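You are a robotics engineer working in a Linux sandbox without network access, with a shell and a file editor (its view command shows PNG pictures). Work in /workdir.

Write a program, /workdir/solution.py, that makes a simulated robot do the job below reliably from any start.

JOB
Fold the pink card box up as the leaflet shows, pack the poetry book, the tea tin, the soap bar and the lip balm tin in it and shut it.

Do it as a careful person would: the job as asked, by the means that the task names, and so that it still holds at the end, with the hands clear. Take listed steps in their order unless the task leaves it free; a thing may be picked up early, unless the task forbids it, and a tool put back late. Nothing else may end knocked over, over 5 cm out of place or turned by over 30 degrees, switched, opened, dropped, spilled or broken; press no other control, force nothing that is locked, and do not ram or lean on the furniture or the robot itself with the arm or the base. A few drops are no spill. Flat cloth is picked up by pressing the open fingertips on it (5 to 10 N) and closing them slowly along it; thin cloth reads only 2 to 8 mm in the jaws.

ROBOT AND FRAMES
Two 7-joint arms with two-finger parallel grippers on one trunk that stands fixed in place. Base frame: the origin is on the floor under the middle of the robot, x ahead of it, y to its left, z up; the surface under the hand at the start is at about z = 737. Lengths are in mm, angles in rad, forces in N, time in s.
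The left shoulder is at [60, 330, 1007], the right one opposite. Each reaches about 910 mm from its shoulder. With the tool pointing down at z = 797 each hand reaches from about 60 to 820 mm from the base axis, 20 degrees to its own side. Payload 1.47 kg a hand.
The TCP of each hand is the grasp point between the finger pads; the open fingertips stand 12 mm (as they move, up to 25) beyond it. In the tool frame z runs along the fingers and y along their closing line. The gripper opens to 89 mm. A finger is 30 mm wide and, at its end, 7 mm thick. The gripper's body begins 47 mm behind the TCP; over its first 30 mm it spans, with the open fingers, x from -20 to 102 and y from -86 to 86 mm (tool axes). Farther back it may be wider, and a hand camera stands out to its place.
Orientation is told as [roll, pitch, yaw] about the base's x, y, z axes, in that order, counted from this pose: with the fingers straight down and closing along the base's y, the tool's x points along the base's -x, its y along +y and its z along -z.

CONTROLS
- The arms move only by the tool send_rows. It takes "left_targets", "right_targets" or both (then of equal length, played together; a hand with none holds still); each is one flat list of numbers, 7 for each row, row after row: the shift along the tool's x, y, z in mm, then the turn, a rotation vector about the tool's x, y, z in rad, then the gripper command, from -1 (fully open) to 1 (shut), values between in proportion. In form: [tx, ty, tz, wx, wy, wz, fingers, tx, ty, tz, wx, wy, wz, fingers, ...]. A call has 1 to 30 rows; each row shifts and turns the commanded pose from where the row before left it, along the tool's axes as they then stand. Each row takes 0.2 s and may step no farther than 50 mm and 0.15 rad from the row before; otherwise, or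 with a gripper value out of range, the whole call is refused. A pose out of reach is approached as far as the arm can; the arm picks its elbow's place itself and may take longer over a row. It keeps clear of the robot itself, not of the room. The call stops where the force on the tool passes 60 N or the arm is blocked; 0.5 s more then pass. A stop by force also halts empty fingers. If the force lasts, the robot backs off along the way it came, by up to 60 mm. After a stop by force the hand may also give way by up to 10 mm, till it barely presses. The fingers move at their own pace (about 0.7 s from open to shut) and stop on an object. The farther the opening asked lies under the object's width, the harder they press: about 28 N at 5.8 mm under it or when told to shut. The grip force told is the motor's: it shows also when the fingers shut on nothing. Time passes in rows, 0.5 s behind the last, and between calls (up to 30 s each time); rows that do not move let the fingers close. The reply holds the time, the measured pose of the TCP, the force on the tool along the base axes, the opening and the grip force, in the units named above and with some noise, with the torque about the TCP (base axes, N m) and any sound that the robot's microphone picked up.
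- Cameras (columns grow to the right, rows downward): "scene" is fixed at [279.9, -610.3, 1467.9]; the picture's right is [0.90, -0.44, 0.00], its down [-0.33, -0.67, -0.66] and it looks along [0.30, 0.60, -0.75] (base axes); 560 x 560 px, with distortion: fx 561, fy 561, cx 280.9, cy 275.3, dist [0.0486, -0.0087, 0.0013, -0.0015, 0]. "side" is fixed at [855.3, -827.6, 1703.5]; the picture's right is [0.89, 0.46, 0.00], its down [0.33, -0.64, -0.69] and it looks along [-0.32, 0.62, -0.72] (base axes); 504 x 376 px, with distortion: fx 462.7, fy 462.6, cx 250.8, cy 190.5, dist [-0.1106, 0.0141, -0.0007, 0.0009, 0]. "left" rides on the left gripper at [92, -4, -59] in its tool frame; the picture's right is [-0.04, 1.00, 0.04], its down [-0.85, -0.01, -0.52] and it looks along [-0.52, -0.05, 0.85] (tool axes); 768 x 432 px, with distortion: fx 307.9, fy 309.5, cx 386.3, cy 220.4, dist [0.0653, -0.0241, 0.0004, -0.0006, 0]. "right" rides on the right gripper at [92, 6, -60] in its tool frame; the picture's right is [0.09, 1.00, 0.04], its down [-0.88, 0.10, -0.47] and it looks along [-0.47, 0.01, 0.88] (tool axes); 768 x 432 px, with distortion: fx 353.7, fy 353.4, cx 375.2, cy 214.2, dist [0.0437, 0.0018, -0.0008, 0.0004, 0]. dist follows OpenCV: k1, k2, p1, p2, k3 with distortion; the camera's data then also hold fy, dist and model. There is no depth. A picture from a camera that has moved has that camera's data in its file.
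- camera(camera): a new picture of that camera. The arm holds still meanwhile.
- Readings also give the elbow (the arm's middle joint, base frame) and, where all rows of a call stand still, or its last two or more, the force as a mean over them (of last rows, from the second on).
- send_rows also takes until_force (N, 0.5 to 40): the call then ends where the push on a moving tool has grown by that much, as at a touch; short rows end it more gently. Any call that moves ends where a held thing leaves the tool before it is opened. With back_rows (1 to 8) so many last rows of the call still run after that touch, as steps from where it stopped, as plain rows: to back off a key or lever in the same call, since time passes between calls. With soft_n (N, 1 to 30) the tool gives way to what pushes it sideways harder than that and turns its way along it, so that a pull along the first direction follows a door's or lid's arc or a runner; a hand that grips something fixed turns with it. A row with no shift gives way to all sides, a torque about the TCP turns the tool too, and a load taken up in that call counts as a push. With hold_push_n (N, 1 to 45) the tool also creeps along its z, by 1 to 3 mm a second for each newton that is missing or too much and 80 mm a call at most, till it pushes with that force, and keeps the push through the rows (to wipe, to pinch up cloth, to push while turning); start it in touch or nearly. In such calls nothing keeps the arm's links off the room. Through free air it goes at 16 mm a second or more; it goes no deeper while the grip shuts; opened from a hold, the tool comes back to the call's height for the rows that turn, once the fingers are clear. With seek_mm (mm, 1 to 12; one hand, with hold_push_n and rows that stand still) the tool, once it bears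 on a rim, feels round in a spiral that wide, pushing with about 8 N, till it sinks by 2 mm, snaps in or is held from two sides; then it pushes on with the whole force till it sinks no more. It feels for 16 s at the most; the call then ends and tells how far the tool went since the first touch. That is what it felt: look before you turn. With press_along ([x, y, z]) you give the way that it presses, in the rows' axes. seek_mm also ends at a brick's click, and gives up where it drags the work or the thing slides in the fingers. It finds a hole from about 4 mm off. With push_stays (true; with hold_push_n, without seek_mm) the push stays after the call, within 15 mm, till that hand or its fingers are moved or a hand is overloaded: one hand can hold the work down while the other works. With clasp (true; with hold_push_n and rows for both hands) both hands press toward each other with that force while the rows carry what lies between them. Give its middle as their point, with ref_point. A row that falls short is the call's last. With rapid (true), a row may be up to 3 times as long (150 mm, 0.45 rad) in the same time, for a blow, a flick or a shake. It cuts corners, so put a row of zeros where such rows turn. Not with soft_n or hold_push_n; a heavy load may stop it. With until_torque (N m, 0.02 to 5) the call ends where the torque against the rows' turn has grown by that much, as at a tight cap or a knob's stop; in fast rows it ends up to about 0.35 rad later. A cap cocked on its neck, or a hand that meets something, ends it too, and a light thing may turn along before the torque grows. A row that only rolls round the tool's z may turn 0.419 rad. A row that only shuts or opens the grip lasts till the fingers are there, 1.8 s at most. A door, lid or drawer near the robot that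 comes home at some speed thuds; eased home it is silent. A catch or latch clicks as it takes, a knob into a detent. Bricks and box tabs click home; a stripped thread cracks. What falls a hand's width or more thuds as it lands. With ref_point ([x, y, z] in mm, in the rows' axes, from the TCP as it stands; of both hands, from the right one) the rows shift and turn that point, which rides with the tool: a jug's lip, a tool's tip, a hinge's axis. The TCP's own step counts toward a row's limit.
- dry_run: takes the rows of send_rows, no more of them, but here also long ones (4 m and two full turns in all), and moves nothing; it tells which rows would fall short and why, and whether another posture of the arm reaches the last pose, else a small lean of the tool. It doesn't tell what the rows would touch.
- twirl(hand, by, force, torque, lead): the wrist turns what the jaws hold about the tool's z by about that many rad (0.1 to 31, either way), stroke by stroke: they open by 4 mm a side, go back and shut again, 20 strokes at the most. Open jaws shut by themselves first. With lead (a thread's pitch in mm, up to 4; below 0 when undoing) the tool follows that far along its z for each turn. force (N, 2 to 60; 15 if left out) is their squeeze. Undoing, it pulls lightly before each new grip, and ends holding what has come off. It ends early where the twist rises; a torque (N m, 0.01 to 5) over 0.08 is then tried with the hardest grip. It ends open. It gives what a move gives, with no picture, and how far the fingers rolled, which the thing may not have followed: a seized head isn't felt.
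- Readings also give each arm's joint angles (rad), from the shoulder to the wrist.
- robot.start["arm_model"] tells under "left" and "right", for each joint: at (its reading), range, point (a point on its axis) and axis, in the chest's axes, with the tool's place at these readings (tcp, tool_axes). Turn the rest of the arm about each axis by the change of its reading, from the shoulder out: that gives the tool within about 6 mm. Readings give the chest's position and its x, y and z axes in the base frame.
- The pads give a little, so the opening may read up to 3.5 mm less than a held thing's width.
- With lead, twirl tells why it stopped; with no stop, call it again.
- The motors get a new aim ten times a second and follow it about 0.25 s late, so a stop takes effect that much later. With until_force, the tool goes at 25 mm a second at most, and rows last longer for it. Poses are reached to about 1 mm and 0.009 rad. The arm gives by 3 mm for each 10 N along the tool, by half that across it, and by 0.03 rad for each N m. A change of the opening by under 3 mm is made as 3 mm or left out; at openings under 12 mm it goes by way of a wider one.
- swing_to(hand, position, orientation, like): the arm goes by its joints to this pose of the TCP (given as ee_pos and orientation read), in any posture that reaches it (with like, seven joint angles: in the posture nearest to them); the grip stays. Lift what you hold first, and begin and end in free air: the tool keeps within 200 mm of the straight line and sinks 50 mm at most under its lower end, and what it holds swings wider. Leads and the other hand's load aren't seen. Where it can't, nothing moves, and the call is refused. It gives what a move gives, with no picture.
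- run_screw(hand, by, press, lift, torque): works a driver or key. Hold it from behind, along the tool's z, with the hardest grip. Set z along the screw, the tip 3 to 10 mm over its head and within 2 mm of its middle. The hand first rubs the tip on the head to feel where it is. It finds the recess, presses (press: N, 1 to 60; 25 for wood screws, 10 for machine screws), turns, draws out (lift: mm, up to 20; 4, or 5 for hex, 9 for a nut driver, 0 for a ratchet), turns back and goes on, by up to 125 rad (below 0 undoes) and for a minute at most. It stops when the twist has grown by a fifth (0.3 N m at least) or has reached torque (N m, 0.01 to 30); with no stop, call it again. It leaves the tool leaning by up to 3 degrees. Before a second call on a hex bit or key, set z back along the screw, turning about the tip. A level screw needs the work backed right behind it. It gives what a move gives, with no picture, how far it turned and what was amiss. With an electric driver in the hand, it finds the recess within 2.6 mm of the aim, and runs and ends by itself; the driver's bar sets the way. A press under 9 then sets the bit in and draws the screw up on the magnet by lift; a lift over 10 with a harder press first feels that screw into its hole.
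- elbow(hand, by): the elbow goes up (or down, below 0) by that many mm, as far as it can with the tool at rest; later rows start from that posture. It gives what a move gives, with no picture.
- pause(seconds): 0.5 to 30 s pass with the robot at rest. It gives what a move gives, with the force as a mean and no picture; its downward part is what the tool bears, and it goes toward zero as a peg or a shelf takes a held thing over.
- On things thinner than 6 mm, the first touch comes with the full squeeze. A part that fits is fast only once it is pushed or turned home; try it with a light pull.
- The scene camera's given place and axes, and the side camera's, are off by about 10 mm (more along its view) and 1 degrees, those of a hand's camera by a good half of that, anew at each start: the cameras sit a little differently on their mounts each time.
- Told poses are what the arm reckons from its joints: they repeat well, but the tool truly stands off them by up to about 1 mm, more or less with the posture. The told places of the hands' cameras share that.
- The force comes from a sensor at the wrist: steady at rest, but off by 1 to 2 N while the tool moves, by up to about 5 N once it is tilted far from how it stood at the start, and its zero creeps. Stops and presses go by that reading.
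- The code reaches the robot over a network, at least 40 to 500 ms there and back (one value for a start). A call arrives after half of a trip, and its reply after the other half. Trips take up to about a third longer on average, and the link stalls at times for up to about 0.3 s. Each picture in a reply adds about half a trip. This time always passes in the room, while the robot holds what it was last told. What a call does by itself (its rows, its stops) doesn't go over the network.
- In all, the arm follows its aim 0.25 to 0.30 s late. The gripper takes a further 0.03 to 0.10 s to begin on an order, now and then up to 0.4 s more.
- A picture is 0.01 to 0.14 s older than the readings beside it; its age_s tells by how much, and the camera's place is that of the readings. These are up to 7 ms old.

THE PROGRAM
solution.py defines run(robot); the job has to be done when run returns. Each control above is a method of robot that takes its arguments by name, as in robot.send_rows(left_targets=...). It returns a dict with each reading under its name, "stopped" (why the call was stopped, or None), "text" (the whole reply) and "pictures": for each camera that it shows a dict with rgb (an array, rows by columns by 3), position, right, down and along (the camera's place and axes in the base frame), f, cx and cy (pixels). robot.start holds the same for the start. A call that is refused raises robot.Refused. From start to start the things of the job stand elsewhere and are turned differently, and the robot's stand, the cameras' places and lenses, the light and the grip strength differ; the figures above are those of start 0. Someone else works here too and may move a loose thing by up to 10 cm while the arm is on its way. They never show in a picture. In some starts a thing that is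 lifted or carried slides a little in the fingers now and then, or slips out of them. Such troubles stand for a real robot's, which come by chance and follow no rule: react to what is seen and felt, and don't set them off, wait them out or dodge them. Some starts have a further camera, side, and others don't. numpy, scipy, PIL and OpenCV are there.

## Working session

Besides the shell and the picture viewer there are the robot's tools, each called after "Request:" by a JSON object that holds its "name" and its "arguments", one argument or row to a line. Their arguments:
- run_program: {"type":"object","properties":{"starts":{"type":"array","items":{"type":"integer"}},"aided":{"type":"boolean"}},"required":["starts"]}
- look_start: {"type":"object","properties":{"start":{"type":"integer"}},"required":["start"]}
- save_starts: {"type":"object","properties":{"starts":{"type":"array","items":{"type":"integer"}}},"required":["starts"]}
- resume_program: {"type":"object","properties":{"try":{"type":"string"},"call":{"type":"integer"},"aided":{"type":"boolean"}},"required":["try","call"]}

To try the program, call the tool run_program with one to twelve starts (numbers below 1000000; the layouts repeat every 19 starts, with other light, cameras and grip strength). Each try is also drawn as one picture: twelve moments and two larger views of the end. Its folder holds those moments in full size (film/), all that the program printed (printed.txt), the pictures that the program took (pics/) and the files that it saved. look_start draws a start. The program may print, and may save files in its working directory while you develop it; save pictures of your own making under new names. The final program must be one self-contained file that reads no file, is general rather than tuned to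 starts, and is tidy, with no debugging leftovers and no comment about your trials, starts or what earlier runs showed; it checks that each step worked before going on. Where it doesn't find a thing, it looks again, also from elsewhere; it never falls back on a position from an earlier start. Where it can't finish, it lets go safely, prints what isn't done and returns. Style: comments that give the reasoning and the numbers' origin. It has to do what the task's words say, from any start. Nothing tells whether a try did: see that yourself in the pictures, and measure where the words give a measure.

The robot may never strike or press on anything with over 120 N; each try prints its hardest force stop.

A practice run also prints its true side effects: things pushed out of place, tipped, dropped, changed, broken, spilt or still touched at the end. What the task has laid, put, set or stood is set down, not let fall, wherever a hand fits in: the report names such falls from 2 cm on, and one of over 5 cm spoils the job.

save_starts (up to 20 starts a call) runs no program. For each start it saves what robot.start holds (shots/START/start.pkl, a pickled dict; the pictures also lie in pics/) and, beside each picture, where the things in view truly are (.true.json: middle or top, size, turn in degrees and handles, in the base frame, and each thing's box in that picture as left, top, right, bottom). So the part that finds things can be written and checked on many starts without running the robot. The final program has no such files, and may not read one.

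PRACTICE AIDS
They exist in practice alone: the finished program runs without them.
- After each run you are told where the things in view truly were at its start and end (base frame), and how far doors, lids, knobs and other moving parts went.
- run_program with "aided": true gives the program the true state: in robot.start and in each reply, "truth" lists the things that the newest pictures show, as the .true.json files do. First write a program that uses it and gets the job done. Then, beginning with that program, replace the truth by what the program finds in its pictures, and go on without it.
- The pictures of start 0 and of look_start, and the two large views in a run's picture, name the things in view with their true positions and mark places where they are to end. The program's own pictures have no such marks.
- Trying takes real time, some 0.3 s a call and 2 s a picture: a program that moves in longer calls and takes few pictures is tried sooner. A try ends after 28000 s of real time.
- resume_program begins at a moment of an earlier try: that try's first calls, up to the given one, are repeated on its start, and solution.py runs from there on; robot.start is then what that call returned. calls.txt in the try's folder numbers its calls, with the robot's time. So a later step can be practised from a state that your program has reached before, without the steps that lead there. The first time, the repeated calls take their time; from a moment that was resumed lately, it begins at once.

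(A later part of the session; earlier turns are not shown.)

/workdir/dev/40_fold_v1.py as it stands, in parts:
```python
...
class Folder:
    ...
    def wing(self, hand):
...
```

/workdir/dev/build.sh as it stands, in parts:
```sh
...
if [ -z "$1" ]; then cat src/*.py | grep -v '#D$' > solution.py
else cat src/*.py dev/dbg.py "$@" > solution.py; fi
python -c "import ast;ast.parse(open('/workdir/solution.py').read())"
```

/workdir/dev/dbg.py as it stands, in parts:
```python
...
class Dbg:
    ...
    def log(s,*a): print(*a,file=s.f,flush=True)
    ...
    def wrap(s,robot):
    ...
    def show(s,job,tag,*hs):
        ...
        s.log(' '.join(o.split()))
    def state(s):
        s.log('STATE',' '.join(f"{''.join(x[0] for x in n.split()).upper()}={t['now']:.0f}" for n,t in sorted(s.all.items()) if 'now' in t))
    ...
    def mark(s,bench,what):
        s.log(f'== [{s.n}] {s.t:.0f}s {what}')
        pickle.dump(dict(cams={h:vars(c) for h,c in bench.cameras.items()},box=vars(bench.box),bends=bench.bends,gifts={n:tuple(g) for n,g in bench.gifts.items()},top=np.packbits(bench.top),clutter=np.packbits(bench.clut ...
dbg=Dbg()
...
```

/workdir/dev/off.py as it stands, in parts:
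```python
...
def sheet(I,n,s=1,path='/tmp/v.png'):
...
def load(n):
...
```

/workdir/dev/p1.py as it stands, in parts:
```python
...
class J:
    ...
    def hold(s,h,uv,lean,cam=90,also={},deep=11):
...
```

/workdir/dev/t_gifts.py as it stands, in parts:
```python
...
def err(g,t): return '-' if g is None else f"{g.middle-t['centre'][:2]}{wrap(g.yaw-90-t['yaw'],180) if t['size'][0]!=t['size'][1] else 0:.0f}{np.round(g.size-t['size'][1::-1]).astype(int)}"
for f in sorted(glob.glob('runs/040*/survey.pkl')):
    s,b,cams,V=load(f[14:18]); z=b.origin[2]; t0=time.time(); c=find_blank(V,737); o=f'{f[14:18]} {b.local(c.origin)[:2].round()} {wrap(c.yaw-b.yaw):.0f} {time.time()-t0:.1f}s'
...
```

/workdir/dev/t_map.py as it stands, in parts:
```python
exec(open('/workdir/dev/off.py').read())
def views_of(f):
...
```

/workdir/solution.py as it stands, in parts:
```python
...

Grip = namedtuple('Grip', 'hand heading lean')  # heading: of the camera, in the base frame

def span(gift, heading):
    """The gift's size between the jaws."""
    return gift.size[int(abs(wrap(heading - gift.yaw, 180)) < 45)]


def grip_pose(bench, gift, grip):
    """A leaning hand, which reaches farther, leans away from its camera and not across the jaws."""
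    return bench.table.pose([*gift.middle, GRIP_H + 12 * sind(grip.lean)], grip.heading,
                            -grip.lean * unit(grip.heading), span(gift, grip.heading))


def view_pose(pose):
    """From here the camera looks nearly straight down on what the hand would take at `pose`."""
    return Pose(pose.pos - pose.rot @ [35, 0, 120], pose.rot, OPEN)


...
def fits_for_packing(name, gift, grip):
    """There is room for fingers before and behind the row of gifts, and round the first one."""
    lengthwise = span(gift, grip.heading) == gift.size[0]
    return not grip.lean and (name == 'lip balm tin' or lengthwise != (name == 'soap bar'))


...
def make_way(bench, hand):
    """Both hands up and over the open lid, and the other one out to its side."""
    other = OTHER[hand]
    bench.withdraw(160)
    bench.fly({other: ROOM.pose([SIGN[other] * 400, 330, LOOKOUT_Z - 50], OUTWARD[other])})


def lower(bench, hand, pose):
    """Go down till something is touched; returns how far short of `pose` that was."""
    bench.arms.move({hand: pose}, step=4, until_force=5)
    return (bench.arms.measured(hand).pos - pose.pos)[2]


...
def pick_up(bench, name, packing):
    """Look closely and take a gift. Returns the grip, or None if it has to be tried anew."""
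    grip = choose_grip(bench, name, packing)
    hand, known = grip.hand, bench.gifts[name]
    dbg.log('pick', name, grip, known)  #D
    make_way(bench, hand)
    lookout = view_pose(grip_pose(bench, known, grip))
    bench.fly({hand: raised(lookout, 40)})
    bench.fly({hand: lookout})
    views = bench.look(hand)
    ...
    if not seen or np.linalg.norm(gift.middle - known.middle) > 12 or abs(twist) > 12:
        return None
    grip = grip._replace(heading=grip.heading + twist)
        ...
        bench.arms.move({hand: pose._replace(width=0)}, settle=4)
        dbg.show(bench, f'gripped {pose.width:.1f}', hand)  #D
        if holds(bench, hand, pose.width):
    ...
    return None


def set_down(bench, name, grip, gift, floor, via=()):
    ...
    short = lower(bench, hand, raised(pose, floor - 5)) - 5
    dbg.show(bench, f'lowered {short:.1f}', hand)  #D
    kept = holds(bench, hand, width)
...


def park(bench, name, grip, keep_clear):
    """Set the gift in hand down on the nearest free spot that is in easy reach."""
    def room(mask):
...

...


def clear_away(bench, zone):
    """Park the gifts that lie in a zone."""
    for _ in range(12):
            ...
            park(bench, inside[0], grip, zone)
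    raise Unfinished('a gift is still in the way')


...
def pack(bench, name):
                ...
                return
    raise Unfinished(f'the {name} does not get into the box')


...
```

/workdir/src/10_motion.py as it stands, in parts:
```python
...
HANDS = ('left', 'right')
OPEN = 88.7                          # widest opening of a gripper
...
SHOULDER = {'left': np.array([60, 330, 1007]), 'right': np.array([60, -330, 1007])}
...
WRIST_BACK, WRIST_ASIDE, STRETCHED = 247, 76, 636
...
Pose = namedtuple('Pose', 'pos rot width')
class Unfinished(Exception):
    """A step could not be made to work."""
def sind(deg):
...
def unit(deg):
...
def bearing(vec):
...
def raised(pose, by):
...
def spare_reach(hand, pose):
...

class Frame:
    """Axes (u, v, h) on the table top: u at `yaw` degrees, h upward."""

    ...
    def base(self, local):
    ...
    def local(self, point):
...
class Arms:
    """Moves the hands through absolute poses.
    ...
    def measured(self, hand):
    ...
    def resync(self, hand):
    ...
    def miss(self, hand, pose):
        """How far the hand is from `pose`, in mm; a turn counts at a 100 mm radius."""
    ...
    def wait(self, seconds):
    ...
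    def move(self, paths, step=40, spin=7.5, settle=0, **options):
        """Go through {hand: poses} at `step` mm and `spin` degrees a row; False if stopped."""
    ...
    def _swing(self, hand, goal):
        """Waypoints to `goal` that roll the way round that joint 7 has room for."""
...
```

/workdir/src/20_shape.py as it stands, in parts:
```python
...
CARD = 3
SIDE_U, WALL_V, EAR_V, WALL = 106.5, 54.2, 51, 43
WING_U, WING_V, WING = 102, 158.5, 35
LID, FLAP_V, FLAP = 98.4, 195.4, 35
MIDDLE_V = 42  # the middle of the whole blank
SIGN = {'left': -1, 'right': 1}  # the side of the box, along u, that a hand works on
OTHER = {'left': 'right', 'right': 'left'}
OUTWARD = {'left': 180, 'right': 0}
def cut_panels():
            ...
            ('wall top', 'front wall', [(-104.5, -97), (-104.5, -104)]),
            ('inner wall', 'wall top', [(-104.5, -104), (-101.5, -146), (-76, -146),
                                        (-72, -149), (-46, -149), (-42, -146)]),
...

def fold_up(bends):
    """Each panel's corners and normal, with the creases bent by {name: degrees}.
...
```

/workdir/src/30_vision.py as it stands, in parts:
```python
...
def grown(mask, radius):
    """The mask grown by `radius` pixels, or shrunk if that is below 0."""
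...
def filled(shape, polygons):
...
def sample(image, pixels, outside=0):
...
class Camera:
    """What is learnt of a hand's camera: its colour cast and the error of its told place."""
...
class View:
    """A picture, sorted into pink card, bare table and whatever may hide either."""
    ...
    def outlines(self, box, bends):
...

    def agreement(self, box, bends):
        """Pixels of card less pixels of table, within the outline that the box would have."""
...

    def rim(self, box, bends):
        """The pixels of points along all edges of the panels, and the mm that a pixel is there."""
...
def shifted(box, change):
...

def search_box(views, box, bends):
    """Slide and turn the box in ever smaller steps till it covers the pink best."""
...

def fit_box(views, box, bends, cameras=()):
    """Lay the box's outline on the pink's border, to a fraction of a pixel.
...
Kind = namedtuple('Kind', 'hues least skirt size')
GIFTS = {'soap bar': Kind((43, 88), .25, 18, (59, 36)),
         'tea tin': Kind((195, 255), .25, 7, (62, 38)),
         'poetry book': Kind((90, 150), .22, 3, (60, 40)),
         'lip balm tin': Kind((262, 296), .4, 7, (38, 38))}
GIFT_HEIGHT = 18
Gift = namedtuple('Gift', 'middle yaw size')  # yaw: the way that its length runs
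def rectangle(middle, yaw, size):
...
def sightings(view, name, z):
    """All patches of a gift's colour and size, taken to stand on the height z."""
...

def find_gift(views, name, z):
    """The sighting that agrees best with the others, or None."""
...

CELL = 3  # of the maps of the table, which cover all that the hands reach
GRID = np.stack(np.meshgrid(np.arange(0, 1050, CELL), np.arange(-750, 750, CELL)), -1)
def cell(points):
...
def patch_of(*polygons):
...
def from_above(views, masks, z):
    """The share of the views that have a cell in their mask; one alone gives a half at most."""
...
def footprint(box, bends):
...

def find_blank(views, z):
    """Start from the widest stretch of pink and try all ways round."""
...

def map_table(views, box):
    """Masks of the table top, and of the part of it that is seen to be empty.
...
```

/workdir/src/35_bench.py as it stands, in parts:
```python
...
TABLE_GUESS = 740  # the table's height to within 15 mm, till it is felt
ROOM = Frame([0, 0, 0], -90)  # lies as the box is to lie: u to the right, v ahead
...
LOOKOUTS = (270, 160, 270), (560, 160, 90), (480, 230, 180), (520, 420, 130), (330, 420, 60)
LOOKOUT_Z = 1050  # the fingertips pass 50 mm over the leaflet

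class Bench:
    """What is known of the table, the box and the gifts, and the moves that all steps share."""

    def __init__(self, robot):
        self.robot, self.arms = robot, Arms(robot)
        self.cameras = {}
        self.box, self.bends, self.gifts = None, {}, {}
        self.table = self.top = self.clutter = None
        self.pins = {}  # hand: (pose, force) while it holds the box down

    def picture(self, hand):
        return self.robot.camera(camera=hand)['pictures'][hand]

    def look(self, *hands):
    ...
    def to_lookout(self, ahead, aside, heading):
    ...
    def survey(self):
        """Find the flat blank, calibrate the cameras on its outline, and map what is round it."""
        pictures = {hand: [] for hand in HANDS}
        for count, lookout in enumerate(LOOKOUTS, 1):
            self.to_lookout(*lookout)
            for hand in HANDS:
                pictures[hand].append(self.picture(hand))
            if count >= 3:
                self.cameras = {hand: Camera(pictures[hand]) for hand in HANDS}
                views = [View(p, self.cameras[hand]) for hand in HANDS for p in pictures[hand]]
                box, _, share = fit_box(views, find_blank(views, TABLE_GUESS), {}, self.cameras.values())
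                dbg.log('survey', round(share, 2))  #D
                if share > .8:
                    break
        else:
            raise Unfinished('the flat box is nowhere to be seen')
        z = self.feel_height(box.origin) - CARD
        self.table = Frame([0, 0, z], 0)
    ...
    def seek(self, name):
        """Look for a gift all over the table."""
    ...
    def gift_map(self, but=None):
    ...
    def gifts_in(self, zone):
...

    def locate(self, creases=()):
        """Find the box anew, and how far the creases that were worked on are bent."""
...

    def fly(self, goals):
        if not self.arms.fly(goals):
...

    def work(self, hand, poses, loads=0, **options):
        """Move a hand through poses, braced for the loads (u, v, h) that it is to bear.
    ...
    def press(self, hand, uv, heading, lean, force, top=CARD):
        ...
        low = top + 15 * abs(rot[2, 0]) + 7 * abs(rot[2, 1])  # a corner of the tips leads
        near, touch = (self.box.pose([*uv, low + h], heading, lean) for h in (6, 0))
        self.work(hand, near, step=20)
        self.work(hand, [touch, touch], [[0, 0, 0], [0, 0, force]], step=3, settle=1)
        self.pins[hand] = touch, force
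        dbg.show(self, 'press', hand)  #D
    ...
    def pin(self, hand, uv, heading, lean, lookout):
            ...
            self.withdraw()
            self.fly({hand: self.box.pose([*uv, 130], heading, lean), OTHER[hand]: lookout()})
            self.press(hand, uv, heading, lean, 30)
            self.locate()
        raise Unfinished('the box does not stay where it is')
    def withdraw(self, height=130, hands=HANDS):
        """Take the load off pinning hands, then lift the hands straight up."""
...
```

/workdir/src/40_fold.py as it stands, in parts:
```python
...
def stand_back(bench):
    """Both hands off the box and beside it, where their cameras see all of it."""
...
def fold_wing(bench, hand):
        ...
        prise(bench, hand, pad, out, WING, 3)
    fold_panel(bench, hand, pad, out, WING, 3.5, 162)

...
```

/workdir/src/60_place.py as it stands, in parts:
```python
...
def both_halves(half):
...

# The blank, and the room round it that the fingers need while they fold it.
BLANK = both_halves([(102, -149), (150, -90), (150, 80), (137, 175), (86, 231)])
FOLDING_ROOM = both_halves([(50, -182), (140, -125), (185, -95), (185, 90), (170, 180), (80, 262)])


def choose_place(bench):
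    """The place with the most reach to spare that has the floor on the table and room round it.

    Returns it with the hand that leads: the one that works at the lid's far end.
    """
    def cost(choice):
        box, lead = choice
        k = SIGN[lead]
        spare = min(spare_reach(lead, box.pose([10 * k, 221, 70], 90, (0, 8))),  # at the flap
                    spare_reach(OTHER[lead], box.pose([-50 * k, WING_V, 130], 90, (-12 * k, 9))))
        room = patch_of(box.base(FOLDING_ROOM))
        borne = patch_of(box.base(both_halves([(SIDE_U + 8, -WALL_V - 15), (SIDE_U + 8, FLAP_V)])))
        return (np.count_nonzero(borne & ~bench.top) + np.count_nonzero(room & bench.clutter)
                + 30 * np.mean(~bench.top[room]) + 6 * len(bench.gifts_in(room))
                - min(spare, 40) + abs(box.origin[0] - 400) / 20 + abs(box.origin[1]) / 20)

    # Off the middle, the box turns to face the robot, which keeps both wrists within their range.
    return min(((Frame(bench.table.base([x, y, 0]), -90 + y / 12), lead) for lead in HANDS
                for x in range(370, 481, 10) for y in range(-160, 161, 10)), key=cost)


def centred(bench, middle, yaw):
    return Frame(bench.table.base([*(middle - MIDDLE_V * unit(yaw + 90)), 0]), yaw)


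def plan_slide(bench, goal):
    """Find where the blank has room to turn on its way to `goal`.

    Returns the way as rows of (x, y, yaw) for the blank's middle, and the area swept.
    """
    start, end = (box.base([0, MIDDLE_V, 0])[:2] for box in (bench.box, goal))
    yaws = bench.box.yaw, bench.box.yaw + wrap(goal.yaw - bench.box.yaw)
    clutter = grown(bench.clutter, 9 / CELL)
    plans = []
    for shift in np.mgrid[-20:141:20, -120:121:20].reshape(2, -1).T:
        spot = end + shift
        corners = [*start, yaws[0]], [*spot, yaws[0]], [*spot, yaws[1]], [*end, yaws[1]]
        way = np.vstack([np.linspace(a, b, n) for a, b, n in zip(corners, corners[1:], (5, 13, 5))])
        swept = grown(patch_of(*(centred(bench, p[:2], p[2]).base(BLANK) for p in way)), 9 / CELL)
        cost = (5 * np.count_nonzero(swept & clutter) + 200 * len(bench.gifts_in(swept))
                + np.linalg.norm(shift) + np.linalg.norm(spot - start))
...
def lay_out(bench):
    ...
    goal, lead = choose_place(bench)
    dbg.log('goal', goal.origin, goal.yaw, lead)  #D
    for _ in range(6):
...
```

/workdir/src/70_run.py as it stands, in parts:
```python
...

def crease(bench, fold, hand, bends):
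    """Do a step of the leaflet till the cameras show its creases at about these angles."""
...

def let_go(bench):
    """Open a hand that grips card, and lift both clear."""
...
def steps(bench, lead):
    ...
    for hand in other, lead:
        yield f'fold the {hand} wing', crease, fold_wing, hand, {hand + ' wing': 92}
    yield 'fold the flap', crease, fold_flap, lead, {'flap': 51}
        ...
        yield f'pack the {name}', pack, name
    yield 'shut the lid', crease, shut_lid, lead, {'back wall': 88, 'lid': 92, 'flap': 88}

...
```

View /tmp/v.png

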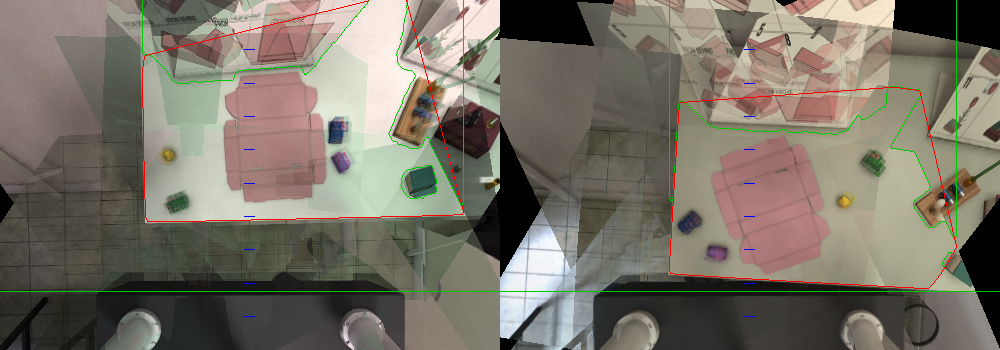

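```bash
cd /workdir && mkdir -p dev/v041 && cp src/* dev/v041/ && python - <<'E'
import re
def sub(f,a,b,n=1):
    s=open(f).read(); assert s.count(a)>=1,(f,a); assert n!=1 or s.count(a)==1,(f,a); open(f,'w').write(s.replace(a,b))
def between(f,a,b,new):
    s=open(f).read(); i=s.index(a); j=s.index(b,i) if b else len(s); open(f,'w').write(s[:i]+new+s[j:])
open('dev/ed.py','w').write('''
def sub(f,a,b,n=1):
    s=open(f).read(); assert s.count(a)>=1,(f,a); assert n!=1 or s.count(a)==1,(f,a); open(f,'w').write(s.replace(a,b))
def between(f,a,b,new):
    s=open(f).read(); i=s.index(a); j=s.index(b,i) if b else len(s); open(f,'w').write(s[:i]+new+s[j:])
M,S,V,B,F,C,P,R=['src/'+n+'.py' for n in '10_motion 20_shape 30_vision 35_bench 40_fold 50_carry 60_place 70_run'.split()]
''')
M='src/10_motion.py'
sub(M,'''class Frame:''','''def within_reach(hand, pose):
    """The pose, drawn toward the shoulder if the arm would be nearly stretched."""
    lacking = max(8 - spare_reach(hand, pose), 0)
    homeward = unit(bearing(SHOULDER[hand] - pose.pos))
    return pose._replace(pos=pose.pos + [*lacking * homeward, 0])


class Frame:''')
between(M,'    def fly(self, goals',None,'''    def _raise_elbow(self, hand):
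        """Left to itself, the elbow sags aside till it meets the trunk or joint 7 runs out."""
        pos, rot, _ = self.measured(hand)
        aside = unit(bearing(pos - WRIST_BACK * rot[:, 2] - SHOULDER[hand]) + 90)
        if abs((self.reply[hand + '_elbow'] - SHOULDER[hand])[:2] @ aside) > 130:
            dbg.elbow(self, hand, aside)  #D
            self.reply = self.robot.elbow(hand=hand, by=250)
            dbg.elbow(self, hand, aside)  #D

    def fly(self, goals, step=40):
        """Go through free air to {hand: pose}; False if a hand does not get there."""
        for allowed in 1.5, 2, 3:
            self.move({hand: self._swing(hand, goal) if self.miss(hand, goal) > 100 else goal
                       for hand, goal in goals.items()}, step, settle=1)
            for hand in goals:
                self._raise_elbow(hand)
            goals = {hand: goal for hand, goal in goals.items() if self.miss(hand, goal) > allowed}
            if not goals:
                return True
            dbg.log('  fly miss', {h: round(float(self.miss(h, g)), 1) for h, g in goals.items()})  #D
            self.wait(.5)
            for hand in goals:
                self.resync(hand)
        return False

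''')
V='src/30_vision.py'
between(V,'def search_box','def fit_box','''def agreement(views, box, bends):
    """Pixels of card less pixels of table, within the outline that the box would have."""
    masks = [filled(view.shape, view.outlines(box, bends)) for view in views]
    return sum(np.count_nonzero(mask & view.card) - np.count_nonzero(mask & view.bare)
               for view, mask in zip(views, masks))


def search_box(views, box, bends):
    """Slide and turn the box in ever smaller steps till it covers the pink best."""
    for step in 32, 16, 8, 4:
        changes, last = np.diag([step, step, step / 2.5]), None
        while box is not last:
            trials = [box] + [shifted(box, change) for change in (*changes, *-changes)]
            last, box = box, max(trials, key=lambda trial: agreement(views, trial, bends))
    return box


def follow_box(views, box, before, after):
    """Roughly find a box that may have slid, and whose creases were to go from `before` to `after`.

    Where the views can't tell, a crease is taken to have gone there.
    """
    creases = [name for name in after if after[name] != before.get(name, 0)]

    def score(place, bends):
        return agreement(views, place, bends) - 6 * sum(abs(bends[n] - after[n]) for n in creases)

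    found = []
    for done in (1, .5, 0) if creases else (1,):
        place = box
        bends = {name: done * after[name] + (1 - done) * before.get(name, 0) for name in after}
        for _ in range(2):
            place = search_box(views, place, bends)
            for name in creases:
                trials = [{**bends, name: a} for a in np.arange(after[name] % 5 - 30, 105, 5)]
                bends = max(trials, key=lambda trial: score(place, trial))
        found.append((place, bends))
    return max(found, key=lambda state: score(*state))


''')
between(V,'    def agreement(self','    def rim(self','')
between(V,'def find_gift','CELL = 3','''def find_gift(views, name, z, near=None):
    """The sighting that agrees best with the others, or None. `near`: where it was last."""
    found = [gift for view in views for gift in sightings(view, name, z)
             if near is None or np.linalg.norm(gift.middle - near.middle) < 130]
    return min(found, default=None, key=lambda gift: np.abs(gift.size - GIFTS[name].size).mean() / 4
               + sum(min(np.linalg.norm(gift.middle - other.middle), 20) for other in found))


''')
between(V,'def find_blank','def map_table','''def find_box(views, z, bends):
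    """Start from the widest stretch of pink and try all ways round."""
    pink = cv2.GaussianBlur(from_above(views, [view.card for view in views], z), (0, 0), 80 / CELL)
    middle = GRID.reshape(-1, 2)[np.argmax(pink)]
    return max((search_box(views, centred([*middle, z], yaw), bends) for yaw in range(0, 360, 30)),
               key=lambda box: agreement(views, box, bends))


''')
sub('src/20_shape.py','''def fold_up(bends):''','''def centred(middle, yaw):
    """The frame of a blank that lies with its middle at `middle`."""
    return Frame(Frame(middle, yaw).base([0, -MIDDLE_V, 0]), yaw)


def fold_up(bends):''')
B='src/35_bench.py'
between(B,'    def __init__(self, robot):','    def picture','''    def __init__(self, robot):
        self.robot, self.arms = robot, Arms(robot)
        self.cameras = {}
        self.table = self.top = self.clutter = None
        self.box, self.bends = None, {}
        self.gifts = {}        # those that are not packed yet
        self.taken = -SIDE_U   # how far along u the packed ones fill the box
        self.pins = {}         # hand: (pose, force) while it holds the box down

''')
between(B,'        pictures = {hand: []','        z = self.feel_height','''        pictures = {hand: [] for hand in HANDS}
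        for count, lookout in enumerate(2 * LOOKOUTS, 1):
            self.to_lookout(*lookout)
            pictures = {hand: pictures[hand][-2:] + [self.picture(hand)] for hand in HANDS}
            if count >= 3:
                self.cameras = {hand: Camera(pictures[hand]) for hand in HANDS}
                views = [View(p, self.cameras[hand]) for hand in HANDS for p in pictures[hand]]
                box = find_box(views, TABLE_GUESS, {})
                box, _, share = fit_box(views, box, {}, self.cameras.values())
                dbg.log('survey', round(share, 2))  #D
                if share > .88:
                    break
        else:
            raise Unfinished('the flat box is nowhere to be seen')
''')
between(B,'    def locate(self','    def work(self','''    def strain(self, hand, pose):
        """A cost for coming near the end of the arm's reach, of joint 7's range, or to clutter."""
        spare, heading = spare_reach(hand, pose), bearing(pose.rot[:, 0])
        homeward = abs(wrap(heading - bearing(SHOULDER[hand] - pose.pos)))  # joint 7 ends at 0
        return (10000 * (spare < 10) - spare + 1000 * (homeward < 50) - homeward / 4
                + 400 * self.clutter[under_camera(pose)].mean())

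    def locate(self, folded=()):
        """Find the box and the gifts anew. `folded`: the angles that creases should have got."""
        after = self.bends | dict(folded)
        z, box = self.table.origin[2], self.box
        for lookout in None, *LOOKOUTS[2::-1]:
            if lookout:
                self.withdraw(160)
                self.to_lookout(*lookout)
            views = self.look(*(hand for hand in HANDS if hand not in self.pins))
            if lookout:
                box = find_box(views, z, after)
            box, bends, share = fit_box(views, *follow_box(views, box, self.bends, after))
            if share > .7:
                self.box, self.bends = box, bends
                self.gifts = {name: find_gift(views, name, z, gift) or gift
                              for name, gift in self.gifts.items()}
                dbg.seen(self, views, share)  #D
                return
            dbg.seen(self, views, share, box, bends)  #D
        raise Unfinished('the box does not look as it should')

    def fly(self, goals, step=40):
        if not self.arms.fly({hand: within_reach(hand, pose) for hand, pose in goals.items()}, step):
            raise Unfinished('a hand does not reach its place')

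''')
sub(B,'''class Bench:''','''def under_camera(pose):
    heading = bearing(pose.rot[:, 0])
    return patch_of(rectangle(pose.pos[:2] + 90 * unit(heading), heading, (60, 60)))


class Bench:''')
sub(B,'''        near, touch = (self.box.pose([*uv, low + h], heading, lean) for h in (6, 0))
        self.work(hand, near, step=20)
''','''        near, touch = (self.box.pose([*uv, low + h], heading, lean) for h in (6, 0))
        if not self.arms.move({hand: near}, step=5, until_force=force / 2):
            raise Unfinished('something is in the way of the hand that presses')
''')
sub(B,'''self.box.pose([*uv, 130], heading, lean), OTHER[hand]: lookout()})
''','''self.box.pose([*uv, 130], heading, lean), OTHER[hand]: lookout()})
            self.fly({hand: self.box.pose([*uv, WALL + 20], heading, lean)})
''')
E
cat > src/50_carry.py <<'E'

# ----------------------------------------------------------------------------
# Carrying the gifts
# ----------------------------------------------------------------------------

GRIP_H = 4     # the fingertips over a gift's underside
CARRY_H = 58   # a gift's underside on its way: 12 mm over the box's walls
FINGER = 16    # a finger's thickness as far up as the walls reach
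ROW_END = 92   # along u; beyond it, the lid's wings come down

Grip = namedtuple('Grip', 'hand heading lean')  # heading: of the camera, in the base frame


def span(gift, heading):
    """The gift's size between the jaws."""
    return gift.size[int(abs(wrap(heading - gift.yaw, 180)) < 45)]


def grip_pose(bench, gift, grip):
    """A leaning hand, which reaches farther, leans away from its camera and not across the jaws."""
    return bench.table.pose([*gift.middle, GRIP_H + 12 * sind(grip.lean)], grip.heading,
                            -grip.lean * unit(grip.heading), span(gift, grip.heading))


def view_pose(pose):
    """From here the camera looks nearly straight down on what the hand would take at `pose`."""
    return Pose(pose.pos - pose.rot @ [35, 0, 120], pose.rot, OPEN)


def in_box(bench, gift):
    u, v, _ = bench.box.local([*gift.middle, 0])
    return 'inner wall' in bench.bends and abs(u) < SIDE_U and abs(v) < WALL_V


def fits_for_packing(name, gift, grip):
    """There is room for fingers before and behind the row of gifts, and round the first one."""
    lengthwise = span(gift, grip.heading) == gift.size[0]
    return not grip.lean and (name == 'lip balm tin' or lengthwise != (name == 'soap bar'))


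def choose_grip(bench, name, packing):
    gift, box = bench.gifts[name], bench.box
    folded = footprint(box, bench.bends) & bool(bench.bends)
    tray, free = (patch_of(box.base([(u, -45, 0), (104, -45, 0), (104, 55, 0), (u, 55, 0)]))
                  for u in (-SIDE_U, bench.taken))
    occupied = bench.gift_map(but=name) | bench.clutter | folded & ~free
    lid = folded & ~grown(tray, 15 / CELL)

    def cost(grip):
        pose = grip_pose(bench, gift, grip)
        aside = (pose.width / 2 + 12) * unit(grip.heading + 90)
        fingers = patch_of(*(rectangle(gift.middle + k * aside, grip.heading, (32, 20))
                             for k in (1, -1)))
        return (bench.strain(grip.hand, raised(pose, CARRY_H)) + 10 * grip.lean
                + 3000 * (occupied[fingers].mean() + lid[under_camera(pose)].mean())
                + 500 * (packing and not fits_for_packing(name, gift, grip)))

    return min((Grip(hand, gift.yaw + a, lean) for hand in HANDS for lean in (0, 20, 35)
                for a in range(0, 360, 15 if name == 'lip balm tin' else 90)), key=cost)


def make_way(bench, hand):
    """Both hands up and over the open lid, and the other one out to its side."""
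    other = OTHER[hand]
    bench.withdraw(160)
    bench.fly({other: ROOM.pose([SIGN[other] * 400, 330, LOOKOUT_Z - 50], OUTWARD[other])})


def lower(bench, hand, pose):
    """Go down till something is touched; returns how far short of `pose` that was."""
    bench.arms.move({hand: pose}, step=4, until_force=5)
    return (bench.arms.measured(hand).pos - pose.pos)[2]


def holds(bench, hand, width):
    return abs(bench.arms.measured(hand).width - width) < 8


def look_at(bench, name, hand, pose, floor=0):
    """See closely a gift that should lie where the hand would take it at `pose`."""
    bench.fly({hand: view_pose(pose)})
    views = bench.look(hand)
    seen = find_gift(views, name, bench.table.origin[2] + floor, bench.gifts[name])
    dbg.gift(bench, views, name, seen)  #D
    return seen


def pick_up(bench, name, packing):
    """Look closely and take a gift. Returns the grip, or None if it has to be tried anew."""
    grip = choose_grip(bench, name, packing)
    hand, known = grip.hand, bench.gifts[name]
    dbg.log('pick', name, grip.hand, round(grip.heading), grip.lean, known.middle)  #D
    make_way(bench, hand)
    pose = grip_pose(bench, known, grip)
    bench.fly({hand: raised(view_pose(pose), 40)})
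    seen = look_at(bench, name, hand, pose)
    bench.gifts[name] = gift = seen or bench.seek(name)
    twist = 0 if name == 'lip balm tin' else wrap(gift.yaw - known.yaw, 180)
    if not seen or np.linalg.norm(gift.middle - known.middle) > 12 or abs(twist) > 12:
        return None
    grip = grip._replace(heading=grip.heading + twist)
    pose = grip_pose(bench, gift, grip)
    opened = pose._replace(width=pose.width + (8 if in_box(bench, gift) else 16))
    bench.fly({hand: raised(opened, 50)})
    if lower(bench, hand, opened) < 4:
        bench.arms.move({hand: pose._replace(width=0)}, settle=4)
        dbg.show(bench, f'gripped {pose.width:.1f}', hand)  #D
        if holds(bench, hand, pose.width):
            bench.arms.move({hand: raised(pose._replace(width=0), CARRY_H)}, step=10)
            if holds(bench, hand, pose.width):
                return grip
    bench.arms.move({hand: bench.arms.aim[hand]._replace(width=opened.width)}, settle=3)
    return None


def carry(bench, grip, place):
    """Bring the gift in hand over its place, round the open lid. False if it slips out."""
    hand, arms, box = grip.hand, bench.arms, bench.box
    above = raised(grip_pose(bench, place, grip), CARRY_H)
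    way = [above._replace(width=0)]
    u, v, h = box.local(arms.aim[hand].pos)
    if v > WALL_V and in_box(bench, place):
        corners = box.base([(np.sign(u) * max(abs(u), 200), w, h) for w in (v, -20)])
        way = [arms.aim[hand]._replace(pos=corner) for corner in corners] + way
    for pose in way:
        if holds(bench, hand, above.width):
            bench.fly({hand: pose}, step=25)
    return holds(bench, hand, above.width)


def set_down(bench, name, grip, place, floor):
    """Set the gift in hand down at the height `floor`. False if it is lost or meets something."""
    hand, arms = grip.hand, bench.arms
    pose = grip_pose(bench, place, grip)
    if not carry(bench, grip, place):
        dbg.show(bench, 'LOST', hand)  #D
        return False
    short = lower(bench, hand, raised(pose._replace(width=0), floor - 5)) - 5
    dbg.show(bench, f'lowered {short:.1f}', hand)  #D
    # A gift that has slid in the fingers touches a little early, one on another gift 16 mm early.
    arrived = short < 12 and holds(bench, hand, pose.width)
    if arrived:
        arms.move({hand: arms.aim[hand]._replace(width=arms.measured(hand).width + 8)}, settle=3)
    bench.gifts[name] = place
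    arms.move({hand: raised(pose, CARRY_H)._replace(width=arms.aim[hand].width)}, step=10)
    return arrived


def park(bench, name, grip, keep_clear):
    """Set the gift in hand down on the nearest free spot that is in easy reach."""
    def room(mask):
        return CELL * ndimage.distance_transform_edt(~mask)

    gift = bench.gifts[name]
    while holds(bench, grip.hand, span(gift, grip.heading)):
        # Half a gift's length is 33 mm, and a finger beside it needs 25 mm more.
        slack = np.min([room(bench.clutter | bench.gift_map(but=name)) - 62,
                        room(~bench.top) - 45, room(keep_clear) - 42,
                        685 - np.linalg.norm(GRID - SHOULDER[grip.hand][:2], axis=-1)], axis=0)
        best = np.argmin(np.linalg.norm(GRID - gift.middle, axis=-1) - 100 * np.minimum(slack, 0))
        if slack.flat[best] < -20:
            raise Unfinished(f'there is no room to set the {name} down')
        place = gift._replace(middle=GRID.reshape(-1, 2)[best].astype(float))
        dbg.log('park', name, place.middle, slack.flat[best])  #D
        if set_down(bench, name, grip, place, 0):
            return
        keep_clear = keep_clear | patch_of(rectangle(*place))


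def clear_away(bench, zone):
    """Park the gifts that lie in a zone."""
    for _ in range(12):
        inside = bench.gifts_in(zone)
        if not inside:
            return
        grip = pick_up(bench, inside[0], packing=False)
        if grip:
            park(bench, inside[0], grip, zone)
    raise Unfinished('a gift is still in the way')


def slot(bench, name):
    """A gift's place in the row, which begins a finger's room from the box's left side."""
    length, width = size = bench.gifts[name].size
    spare = ROW_END - bench.taken - sum(gift.size[1] for gift in bench.gifts.values())
    gap = np.clip(spare / len(bench.gifts), 2.5, 6)
    u = max(bench.taken + gap, -SIDE_U + FINGER + 5) + width / 2
    v = max(-WALL_V + 3 * CARD + FINGER + 3 + length / 2, 2)  # a finger fits behind the front wall
    return Gift(bench.box.base([u, v, 0])[:2], bench.box.yaw + 90, size)


def put_in(bench, name, grip):
    """Lay the gift in hand in the box, and see that it lies there clear of the lid's wings."""
    if carry(bench, grip, slot(bench, name)):
        held = bench.gifts[name]
        bench.locate()
        bench.gifts[name] = held
    place = slot(bench, name)
    if not set_down(bench, name, grip, place, CARD):
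        return False
    seen = look_at(bench, name, grip.hand, grip_pose(bench, place, grip), CARD)
    bench.gifts[name] = gift = seen or place
    u = bench.box.local([*gift.middle, 0])[0]
    if not in_box(bench, gift) or abs(u) + gift.size[1] / 2 > ROW_END + 5:
        return False
    bench.taken = u + bench.gifts.pop(name).size[1] / 2
    return True


def pack(bench, name):
    """A gift that can't be taken the right way round where it lies is first parked elsewhere."""
    for _ in range(8):
        grip = pick_up(bench, name, packing=True)
        if grip and fits_for_packing(name, bench.gifts[name], grip):
            heading = 270 if name == 'soap bar' else OUTWARD[OTHER[grip.hand]]
            grip = grip._replace(heading=bench.box.yaw + heading)
            if put_in(bench, name, grip):
                return
        if grip:
            park(bench, name, grip, grown(footprint(bench.box, bench.bends), 30 / CELL))
    raise Unfinished(f'the {name} does not get into the box')

E
python - <<'E'
exec(open('/workdir/dev/ed.py').read())
between(P,'def choose_place',None,'''def choose_place(bench):
    """The place with the most reach to spare that has the floor on the table and room round it.

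    Returns it with the hand that leads: the one that works at the lid's far end.
    """
    def cost(choice):
        box, lead = choice
        k = SIGN[lead]
        spare = min(spare_reach(lead, box.pose([10 * k, 221, 30], 90, (0, 8))),  # at the flap
                    spare_reach(OTHER[lead], box.pose([-50 * k, WING_V, 30], 90, (-12 * k, 9))))
        room = patch_of(box.base(FOLDING_ROOM))
        return (np.count_nonzero(patch_of(box.base(BORNE)) & ~bench.top)
                + np.count_nonzero(room & bench.clutter)
                + 30 * np.mean(~bench.top[room]) + 6 * len(bench.gifts_in(room))
                - min(spare, 45) + abs(box.origin[0] - 400) / 20 + abs(box.origin[1]) / 20)

    # Off the middle, the box turns to face the robot, which keeps both wrists within their range.
    return min(((Frame(bench.table.base([x, y, 0]), -90 + y / 12), lead) for lead in HANDS
                for x in range(370, 481, 6) for y in range(-160, 161, 10)), key=cost)


def plan_slide(bench, goal):
    """Find where the blank has room to turn on its way to `goal`, with the fingers on the table.

    Returns the blank's frames along the way, and the area that it sweeps.
    """
    start, end = (box.base([0, MIDDLE_V, 0]) for box in (bench.box, goal))
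    yaws = bench.box.yaw, bench.box.yaw + wrap(goal.yaw - bench.box.yaw)
    clutter = grown(bench.clutter, 9 / CELL)
    off_table = CELL * ndimage.distance_transform_edt(~grown(bench.top, -12 / CELL))
    plans = []
    for shift in np.mgrid[-20:161:20, -120:121:20, 0:1].reshape(3, -1).T:
        spot = end + shift
        corners = [*start, yaws[0]], [*spot, yaws[0]], [*spot, yaws[1]], [*end, yaws[1]]
        way = [centred(row[:3], row[3]) for a, b, count in zip(corners, corners[1:], (5, 19, 5))
               for row in np.linspace(a, b, count)]
        swept = grown(patch_of(*(box.base(BLANK) for box in way)), 9 / CELL)
        fingers = cell([box.base(both_halves([BACK_NOTCH[:2]])) for box in way])
        cost = (5 * np.count_nonzero(swept & clutter) + 200 * len(bench.gifts_in(swept))
                + 100 * sample(off_table, fingers).max()
                + np.linalg.norm(shift) + np.linalg.norm(spot - start))
        plans.append((cost, way, swept))
    return min(plans, key=lambda plan: plan[0])[1:]


def notch_pose(box, hold, h, out=0):
    u, v = hold.notch[:2] + out * unit(hold.notch[2])
    return box.pose([hold.side * u, v, h], hold.heading)


def choose_holds(bench, way):
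    """A notch for each hand, on opposite sides of the blank, so that it is caged between them."""
    unsafe = ~grown(bench.top, -9 / CELL) | grown(bench.clutter | bench.gift_map(), 30 / CELL)

    def cost(holds):
        poses = {hand: [notch_pose(box, holds[hand], 0) for box in way[::-2] + way[:1]]
                 for hand in HANDS}
        left, right = (np.array([pose.pos for pose in poses[hand]]) for hand in HANDS)
        return (sum(max(bench.strain(hand, pose) for pose in poses[hand]) for hand in HANDS)
                + 3000 * sample(unsafe, cell([left, right])).max()
                - 5 * min((left - right)[:, 1].min(), 200))  # the arms stay side by side

    pairs = (BACK_NOTCH, BACK_NOTCH), (BACK_NOTCH, FRONT_NOTCH), (FRONT_NOTCH, BACK_NOTCH)
    return min(({'left': Hold(a, side, first), 'right': Hold(b, -side, second)} for a, b in pairs
                for side in (1, -1) for first in (0, 180) for second in (0, 180)), key=cost)


def slide(bench, way):
    """Push the blank along by its edges: on its face, the fingertips would only slip."""
    holds = choose_holds(bench, way)
    dbg.log('holds', holds)  #D

    def poses(box, h, out=0):
        return {hand: notch_pose(box, hold, h, out) for hand, hold in holds.items()}

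    bench.withdraw(160)
    bench.fly(poses(way[0], 160, 12))
    bench.locate()
    if lies_at(bench, way[0]):
        way = [bench.box] + way[1:]
        bench.fly(poses(way[0], GIFT_HEIGHT + 8, 12))
        # Aimed 1 mm under the table's top, the fingertips skim it with 2 or 3 N.
        steps = [poses(way[0], -1, 12)] + [poses(box, -1) for box in way]
        if bench.arms.move({hand: [step[hand] for step in steps[:2]] for hand in HANDS}, step=3):
            dbg.show(bench, 'slide', *HANDS)  #D
            bench.arms.move({hand: [step[hand] for step in steps[2:]] for hand in HANDS}, step=10)
        dbg.show(bench, 'slid', *HANDS)  #D
        bench.box = min(way, key=lambda box: bench.arms.miss('left', poses(box, 0)['left']))
        bench.arms.move(poses(bench.box, 6, 6), step=4)
        bench.withdraw(160)
        bench.locate()


def lies_at(bench, place):
    return (np.linalg.norm(place.local(bench.box.origin)) < 5
            and abs(wrap(place.yaw - bench.box.yaw)) < 2)


def lay_out(bench):
    """Bring the blank to its place, parking gifts that are in its way. Returns the leading hand."""
    goal, lead = choose_place(bench)
    dbg.log('goal', goal.origin, round(goal.yaw), lead)  #D
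    for _ in range(10):
        way, swept = plan_slide(bench, goal)
        dbg.log('way', [(way[i].origin[:2], round(way[i].yaw)) for i in (0, 5, 23, -1)], np.count_nonzero(swept & bench.clutter))  #D
        clear_away(bench, swept | patch_of(goal.base(FOLDING_ROOM)))
        if lies_at(bench, goal):
            return lead
        # The wrists have room to turn by 65 degrees; then the hands take a new hold.
        slide(bench, [box for box in way if abs(wrap(box.yaw - way[0].yaw)) <= 65])
    raise Unfinished('the blank does not slide to where it can be folded')
''')
sub(P,'''# The blank, and the room round it that the fingers need while they fold it.
BLANK = both_halves([(102, -149), (150, -90), (150, 80), (137, 175), (86, 231)])
FOLDING_ROOM = both_halves([(50, -182), (140, -125), (185, -95), (185, 90), (170, 180), (80, 262)])
''','''# The blank, the room round it that the fingers need while they fold it, and the part
# of it that is pressed on and so has to lie on the table.
BLANK = both_halves([(102, -149), (150, -90), (150, 80), (137, 175), (86, 231)])
FOLDING_ROOM = both_halves([(50, -182), (140, -125), (185, -95), (185, 90), (170, 180), (80, 262)])
BORNE = both_halves([(SIDE_U + 8, -WALL_V - 8), (SIDE_U + 8, FLAP_V)])
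# Where the shut fingers stand in the outline's notches with 1 mm to spare, and the way
# out (degrees): between front ear and inner wall, and between back ear and wing.
FRONT_NOTCH, BACK_NOTCH = (120, -115, -45), (137.5, 109, 25)

Hold = namedtuple('Hold', 'notch side heading')
''')
between(R,'def crease','def let_go','''def crease(bench, fold, hand, bends, slack=17):
    """Do a step of the leaflet till the cameras show its creases within `slack` of these angles."""
    for _ in range(3):
        clear_away(bench, patch_of(bench.box.base(FOLDING_ROOM)))
        try:
            fold(bench, hand)
            trouble = None
        except Unfinished as error:
            trouble = error
            dbg.log('TROUBLE', error)  #D
            let_go(bench)
            stand_back(bench)
        bench.locate(bends)
        wrong = [name for name, angle in bends.items() if abs(bench.bends[name] - angle) > slack]
        if not wrong:
            return
        dbg.log('WRONG', wrong)  #D
    raise trouble or Unfinished(f'the {wrong[0]} does not stay folded')


''')
sub(R,"'lid': 92, 'flap': 88}","'lid': 92, 'flap': 88}, 11")
sub(R,"' wing': 92}","' wing': 90}")
sub(F,"WING, 3.5, 162)","WING, 3.5, 155)")
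sub('dev/dbg.py','    def state(s):','''    def elbow(s,A,h,aside):
        s.log(f"  [{s.n}] elbow {h} {(A.reply[h+'_elbow']-SHOULDER[h])[:2]@aside:.0f} z{A.reply[h+'_elbow'][2]:.0f} j{np.array(A.reply[h+'_joint angles'])} {s.t:.1f}")
    def state(s):''')
sub('dev/dbg.py',"model=bench.arms.model,what=what)","model=bench.arms.model,what=what,taken=bench.taken,lead=getattr(s,'lead',None))")
sub(P,"    dbg.log('goal',","    dbg.lead = lead  #D\n    dbg.log('goal',")
E
python --version
cat > dev/t_follow.py <<'E'
exec(open('/workdir/dev/t_map.py').read().split("if __name__")[0])
r='runs/041_start1021'
T=[(3,4,{'left side':88,'left front ear':-22,'left back ear':-22}),(7,8,{'right front ear':87,'right back ear':87}),(10,11,{'front wall':46,'wall top':16,'inner wall':6}),(11,12,{'front wall':89,'wall top':91,'inner wall':88}),(15,16,{'tray':46}),(17,18,{'right wing':90}),(20,21,{'flap':51}),(21,22,{'tray':0,'back wall':44}),(22,35,{'back wall':88,'lid':92,'flap':88}),
 (6,7,{'right front ear':87,'right back ear':87}),(16,17,{'right wing':90}),(11,11,{'front wall':89,'wall top':91,'inner wall':88})]
for a,b,f in T:
    d0,_,b0=views_of(f'{r}/v{a:02d}.pkl'); d,V,b1=views_of(f'{r}/v{b:02d}.pkl'); t=time.time()
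    s=follow_box(V,b0,d0['bends'],d0['bends']|f); t1=time.time(); box,bends,share=fit_box(V,*s)
    print(b,box.local(d['truth']['pink card box']['centre'])[:2],round(share,2),{n:round(bends[n]) for n in f},round(t1-t,1),round(time.time()-t1,1))
E
python dev/t_follow.py
```

```text
Python 3.13.15
4 [ 0.2 -1.1] 0.87 {'left side': 88, 'left front ear': -22, 'left back ear': -23} 0.5 0.2
8 [ 1.6 -1.1] 0.95 {'right front ear': 87, 'right back ear': 87} 0.4 0.2
11 [0.5 1. ] 0.95 {'front wall': 44, 'wall top': 16, 'inner wall': 6} 0.6 0.2
12 [-0.4  0.2] 0.99 {'front wall': 88, 'wall top': 96, 'inner wall': 88} 1.1 0.5
16 [-1.  16.9] 0.99 {'tray': 46} 0.3 0.3
18 [ 0.2 17. ] 1.0 {'right wing': 88} 0.3 0.4
21 [-0.6 16.6] 0.99 {'flap': 51} 0.3 0.4
22 [ 1.  -1.1] 1.0 {'tray': 1, 'back wall': 44} 0.9 0.6
35 [ 0.4 -0.9] 1.0 {'back wall': 54, 'lid': 48, 'flap': 92} 1.3 0.5
7 [ 2.  -0.8] 0.88 {'right front ear': 87, 'right back ear': 87} 0.4 0.3
17 [-0.3 17. ] 0.96 {'right wing': 4} 0.3 0.3
11 [0.3 1. ] 0.95 {'front wall': 43, 'wall top': 16, 'inner wall': 8} 0.5 0.3
```

```bash
cd /workdir && cat > dev/t_plan.py <<'E'
exec(open('/workdir/dev/off.py').read())
I=[]
for f in sorted(glob.glob('runs/040*/survey.pkl')):
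    s,b,cams,V=load(f[14:18]); z=b.origin[2]
    B=Bench.__new__(Bench); B.box=b; B.bends={}; B.taken=-SIDE_U; B.table=Frame([0,0,z],0); B.top,empty=map_table(V,b); B.gifts={n:find_gift(V,n,z) for n in GIFTS}
    air=(np.cumsum(B.top,axis=1)==0)&(GRID[...,0]>175); B.clutter=grown(grown(~(empty|air|grown(B.gift_map(),25/CELL)),-2),2)
    t0=time.time(); goal,lead=choose_place(B); way,sw=plan_slide(B,goal); zone=sw|patch_of(goal.base(FOLDING_ROOM))
    im=np.zeros((*GRID.shape[:2],3),'u1'); im[B.top]=160; im[zone]+=np.uint8([0,50,0]); im[B.clutter]=(0,0,110); im[B.clutter&zone]=(0,0,255); im[B.gift_map()]=(255,0,0)
    pl=lambda P,c,cl=True:cv2.polylines(im,[cell(P).astype('i4')],cl,c); pl(b.base(BLANK),(255,0,255)); pl(goal.base(BLANK),(255,255,255)); o=''
    holds=lambda *a:True
    def set_down(B,n,grip,g,fl): pl([B.gifts[n].middle,g.middle],(0,255,255)); pl(rectangle(*g),(0,255,255)); B.gifts[n]=g; return True
    for n,g in list(B.gifts.items()):
        hit=zone[patch_of(rectangle(*g))].any(); gr=choose_grip(B,n,not hit); pl([g.middle,g.middle+90*unit(gr.heading)],(0,0,0))
        if hit: park(B,n,gr,zone)
        o+=f" {n[0]}:{gr.hand[0]}{gr.lean or ''}{'P' if hit else '' if fits_for_packing(n,g,gr) else '!'}"
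    while not lies_at(B,goal):
        way,sw=plan_slide(B,goal); way=[x for x in way if abs(wrap(x.yaw-way[0].yaw))<=65]; H=choose_holds(B,way); o+=f' |{np.count_nonzero(sw&B.clutter)}{B.gifts_in(sw) or ""}'
        for h in HANDS:
            Ps=[notch_pose(x,H[h],0) for x in way]; pl([p.pos for p in Ps],(0,128,255) if h=='left' else (255,255,0),False)
            o+=f" {'F' if H[h].notch==FRONT_NOTCH else 'B'}{max(B.strain(h,p) for p in Ps):.0f}"
        B.box=way[-1]
    print(f[14:18],goal.origin[:2],lead,o,round(time.time()-t0,1))
    I.append(np.ascontiguousarray(im.transpose(1,0,2)[::-1,::-1][40:310,60:440]))
sheet(I,4,1)
E
python dev/t_plan.py
```

```text
1007 [406. -30.] right  s:l t:r p:l l:r |20 B-112 B-103 1.4
1008 [382. -50.] right  s:lP t:r p:l l:rP |1 F-207 B-103 |0 F31 B-399 |0 B-124 B-298 2.0
1009 [400.  70.] left  s:r t:l p:l l:r |0 B-281 F-313 1.4
1010 [454.  70.] left  s:r t:lP p:r l:lP |1 B-56 B-71 1.5
1011 [400.  50.] left  s:r t:l p:r l:l |0 F-401 B-218 1.4
1012 [400.  60.] left  s:r t:l p:r l:l |0 B-286 F-371 1.4
1013 [406.  30.] left  s:l t:l p:r l:r |0 F-151 B-177 |0 F103 B-304 |0 B-117 B-226 3.3
1014 [418.  50.] left  s:l t:lP p:r l:rP |0 F312 B-315 |0 F-336 B-202 2.5
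1015 [418.  50.] left  s:r t:r20! p:lP l:lP |0 B-263 F-208 2.4
1019 [412. 100.] left  s:lP t:r p:lP l:r20! |0 B-270 F-173 1.8
1020 [406.  40.] left  s:r t:l p:lP l:r |0 B-201 B-41 1.4
1025 [376.  90.] left  s:r t:r p:lP l:l |14 B140 B-286 |0 B-171 B-208 1.7
```

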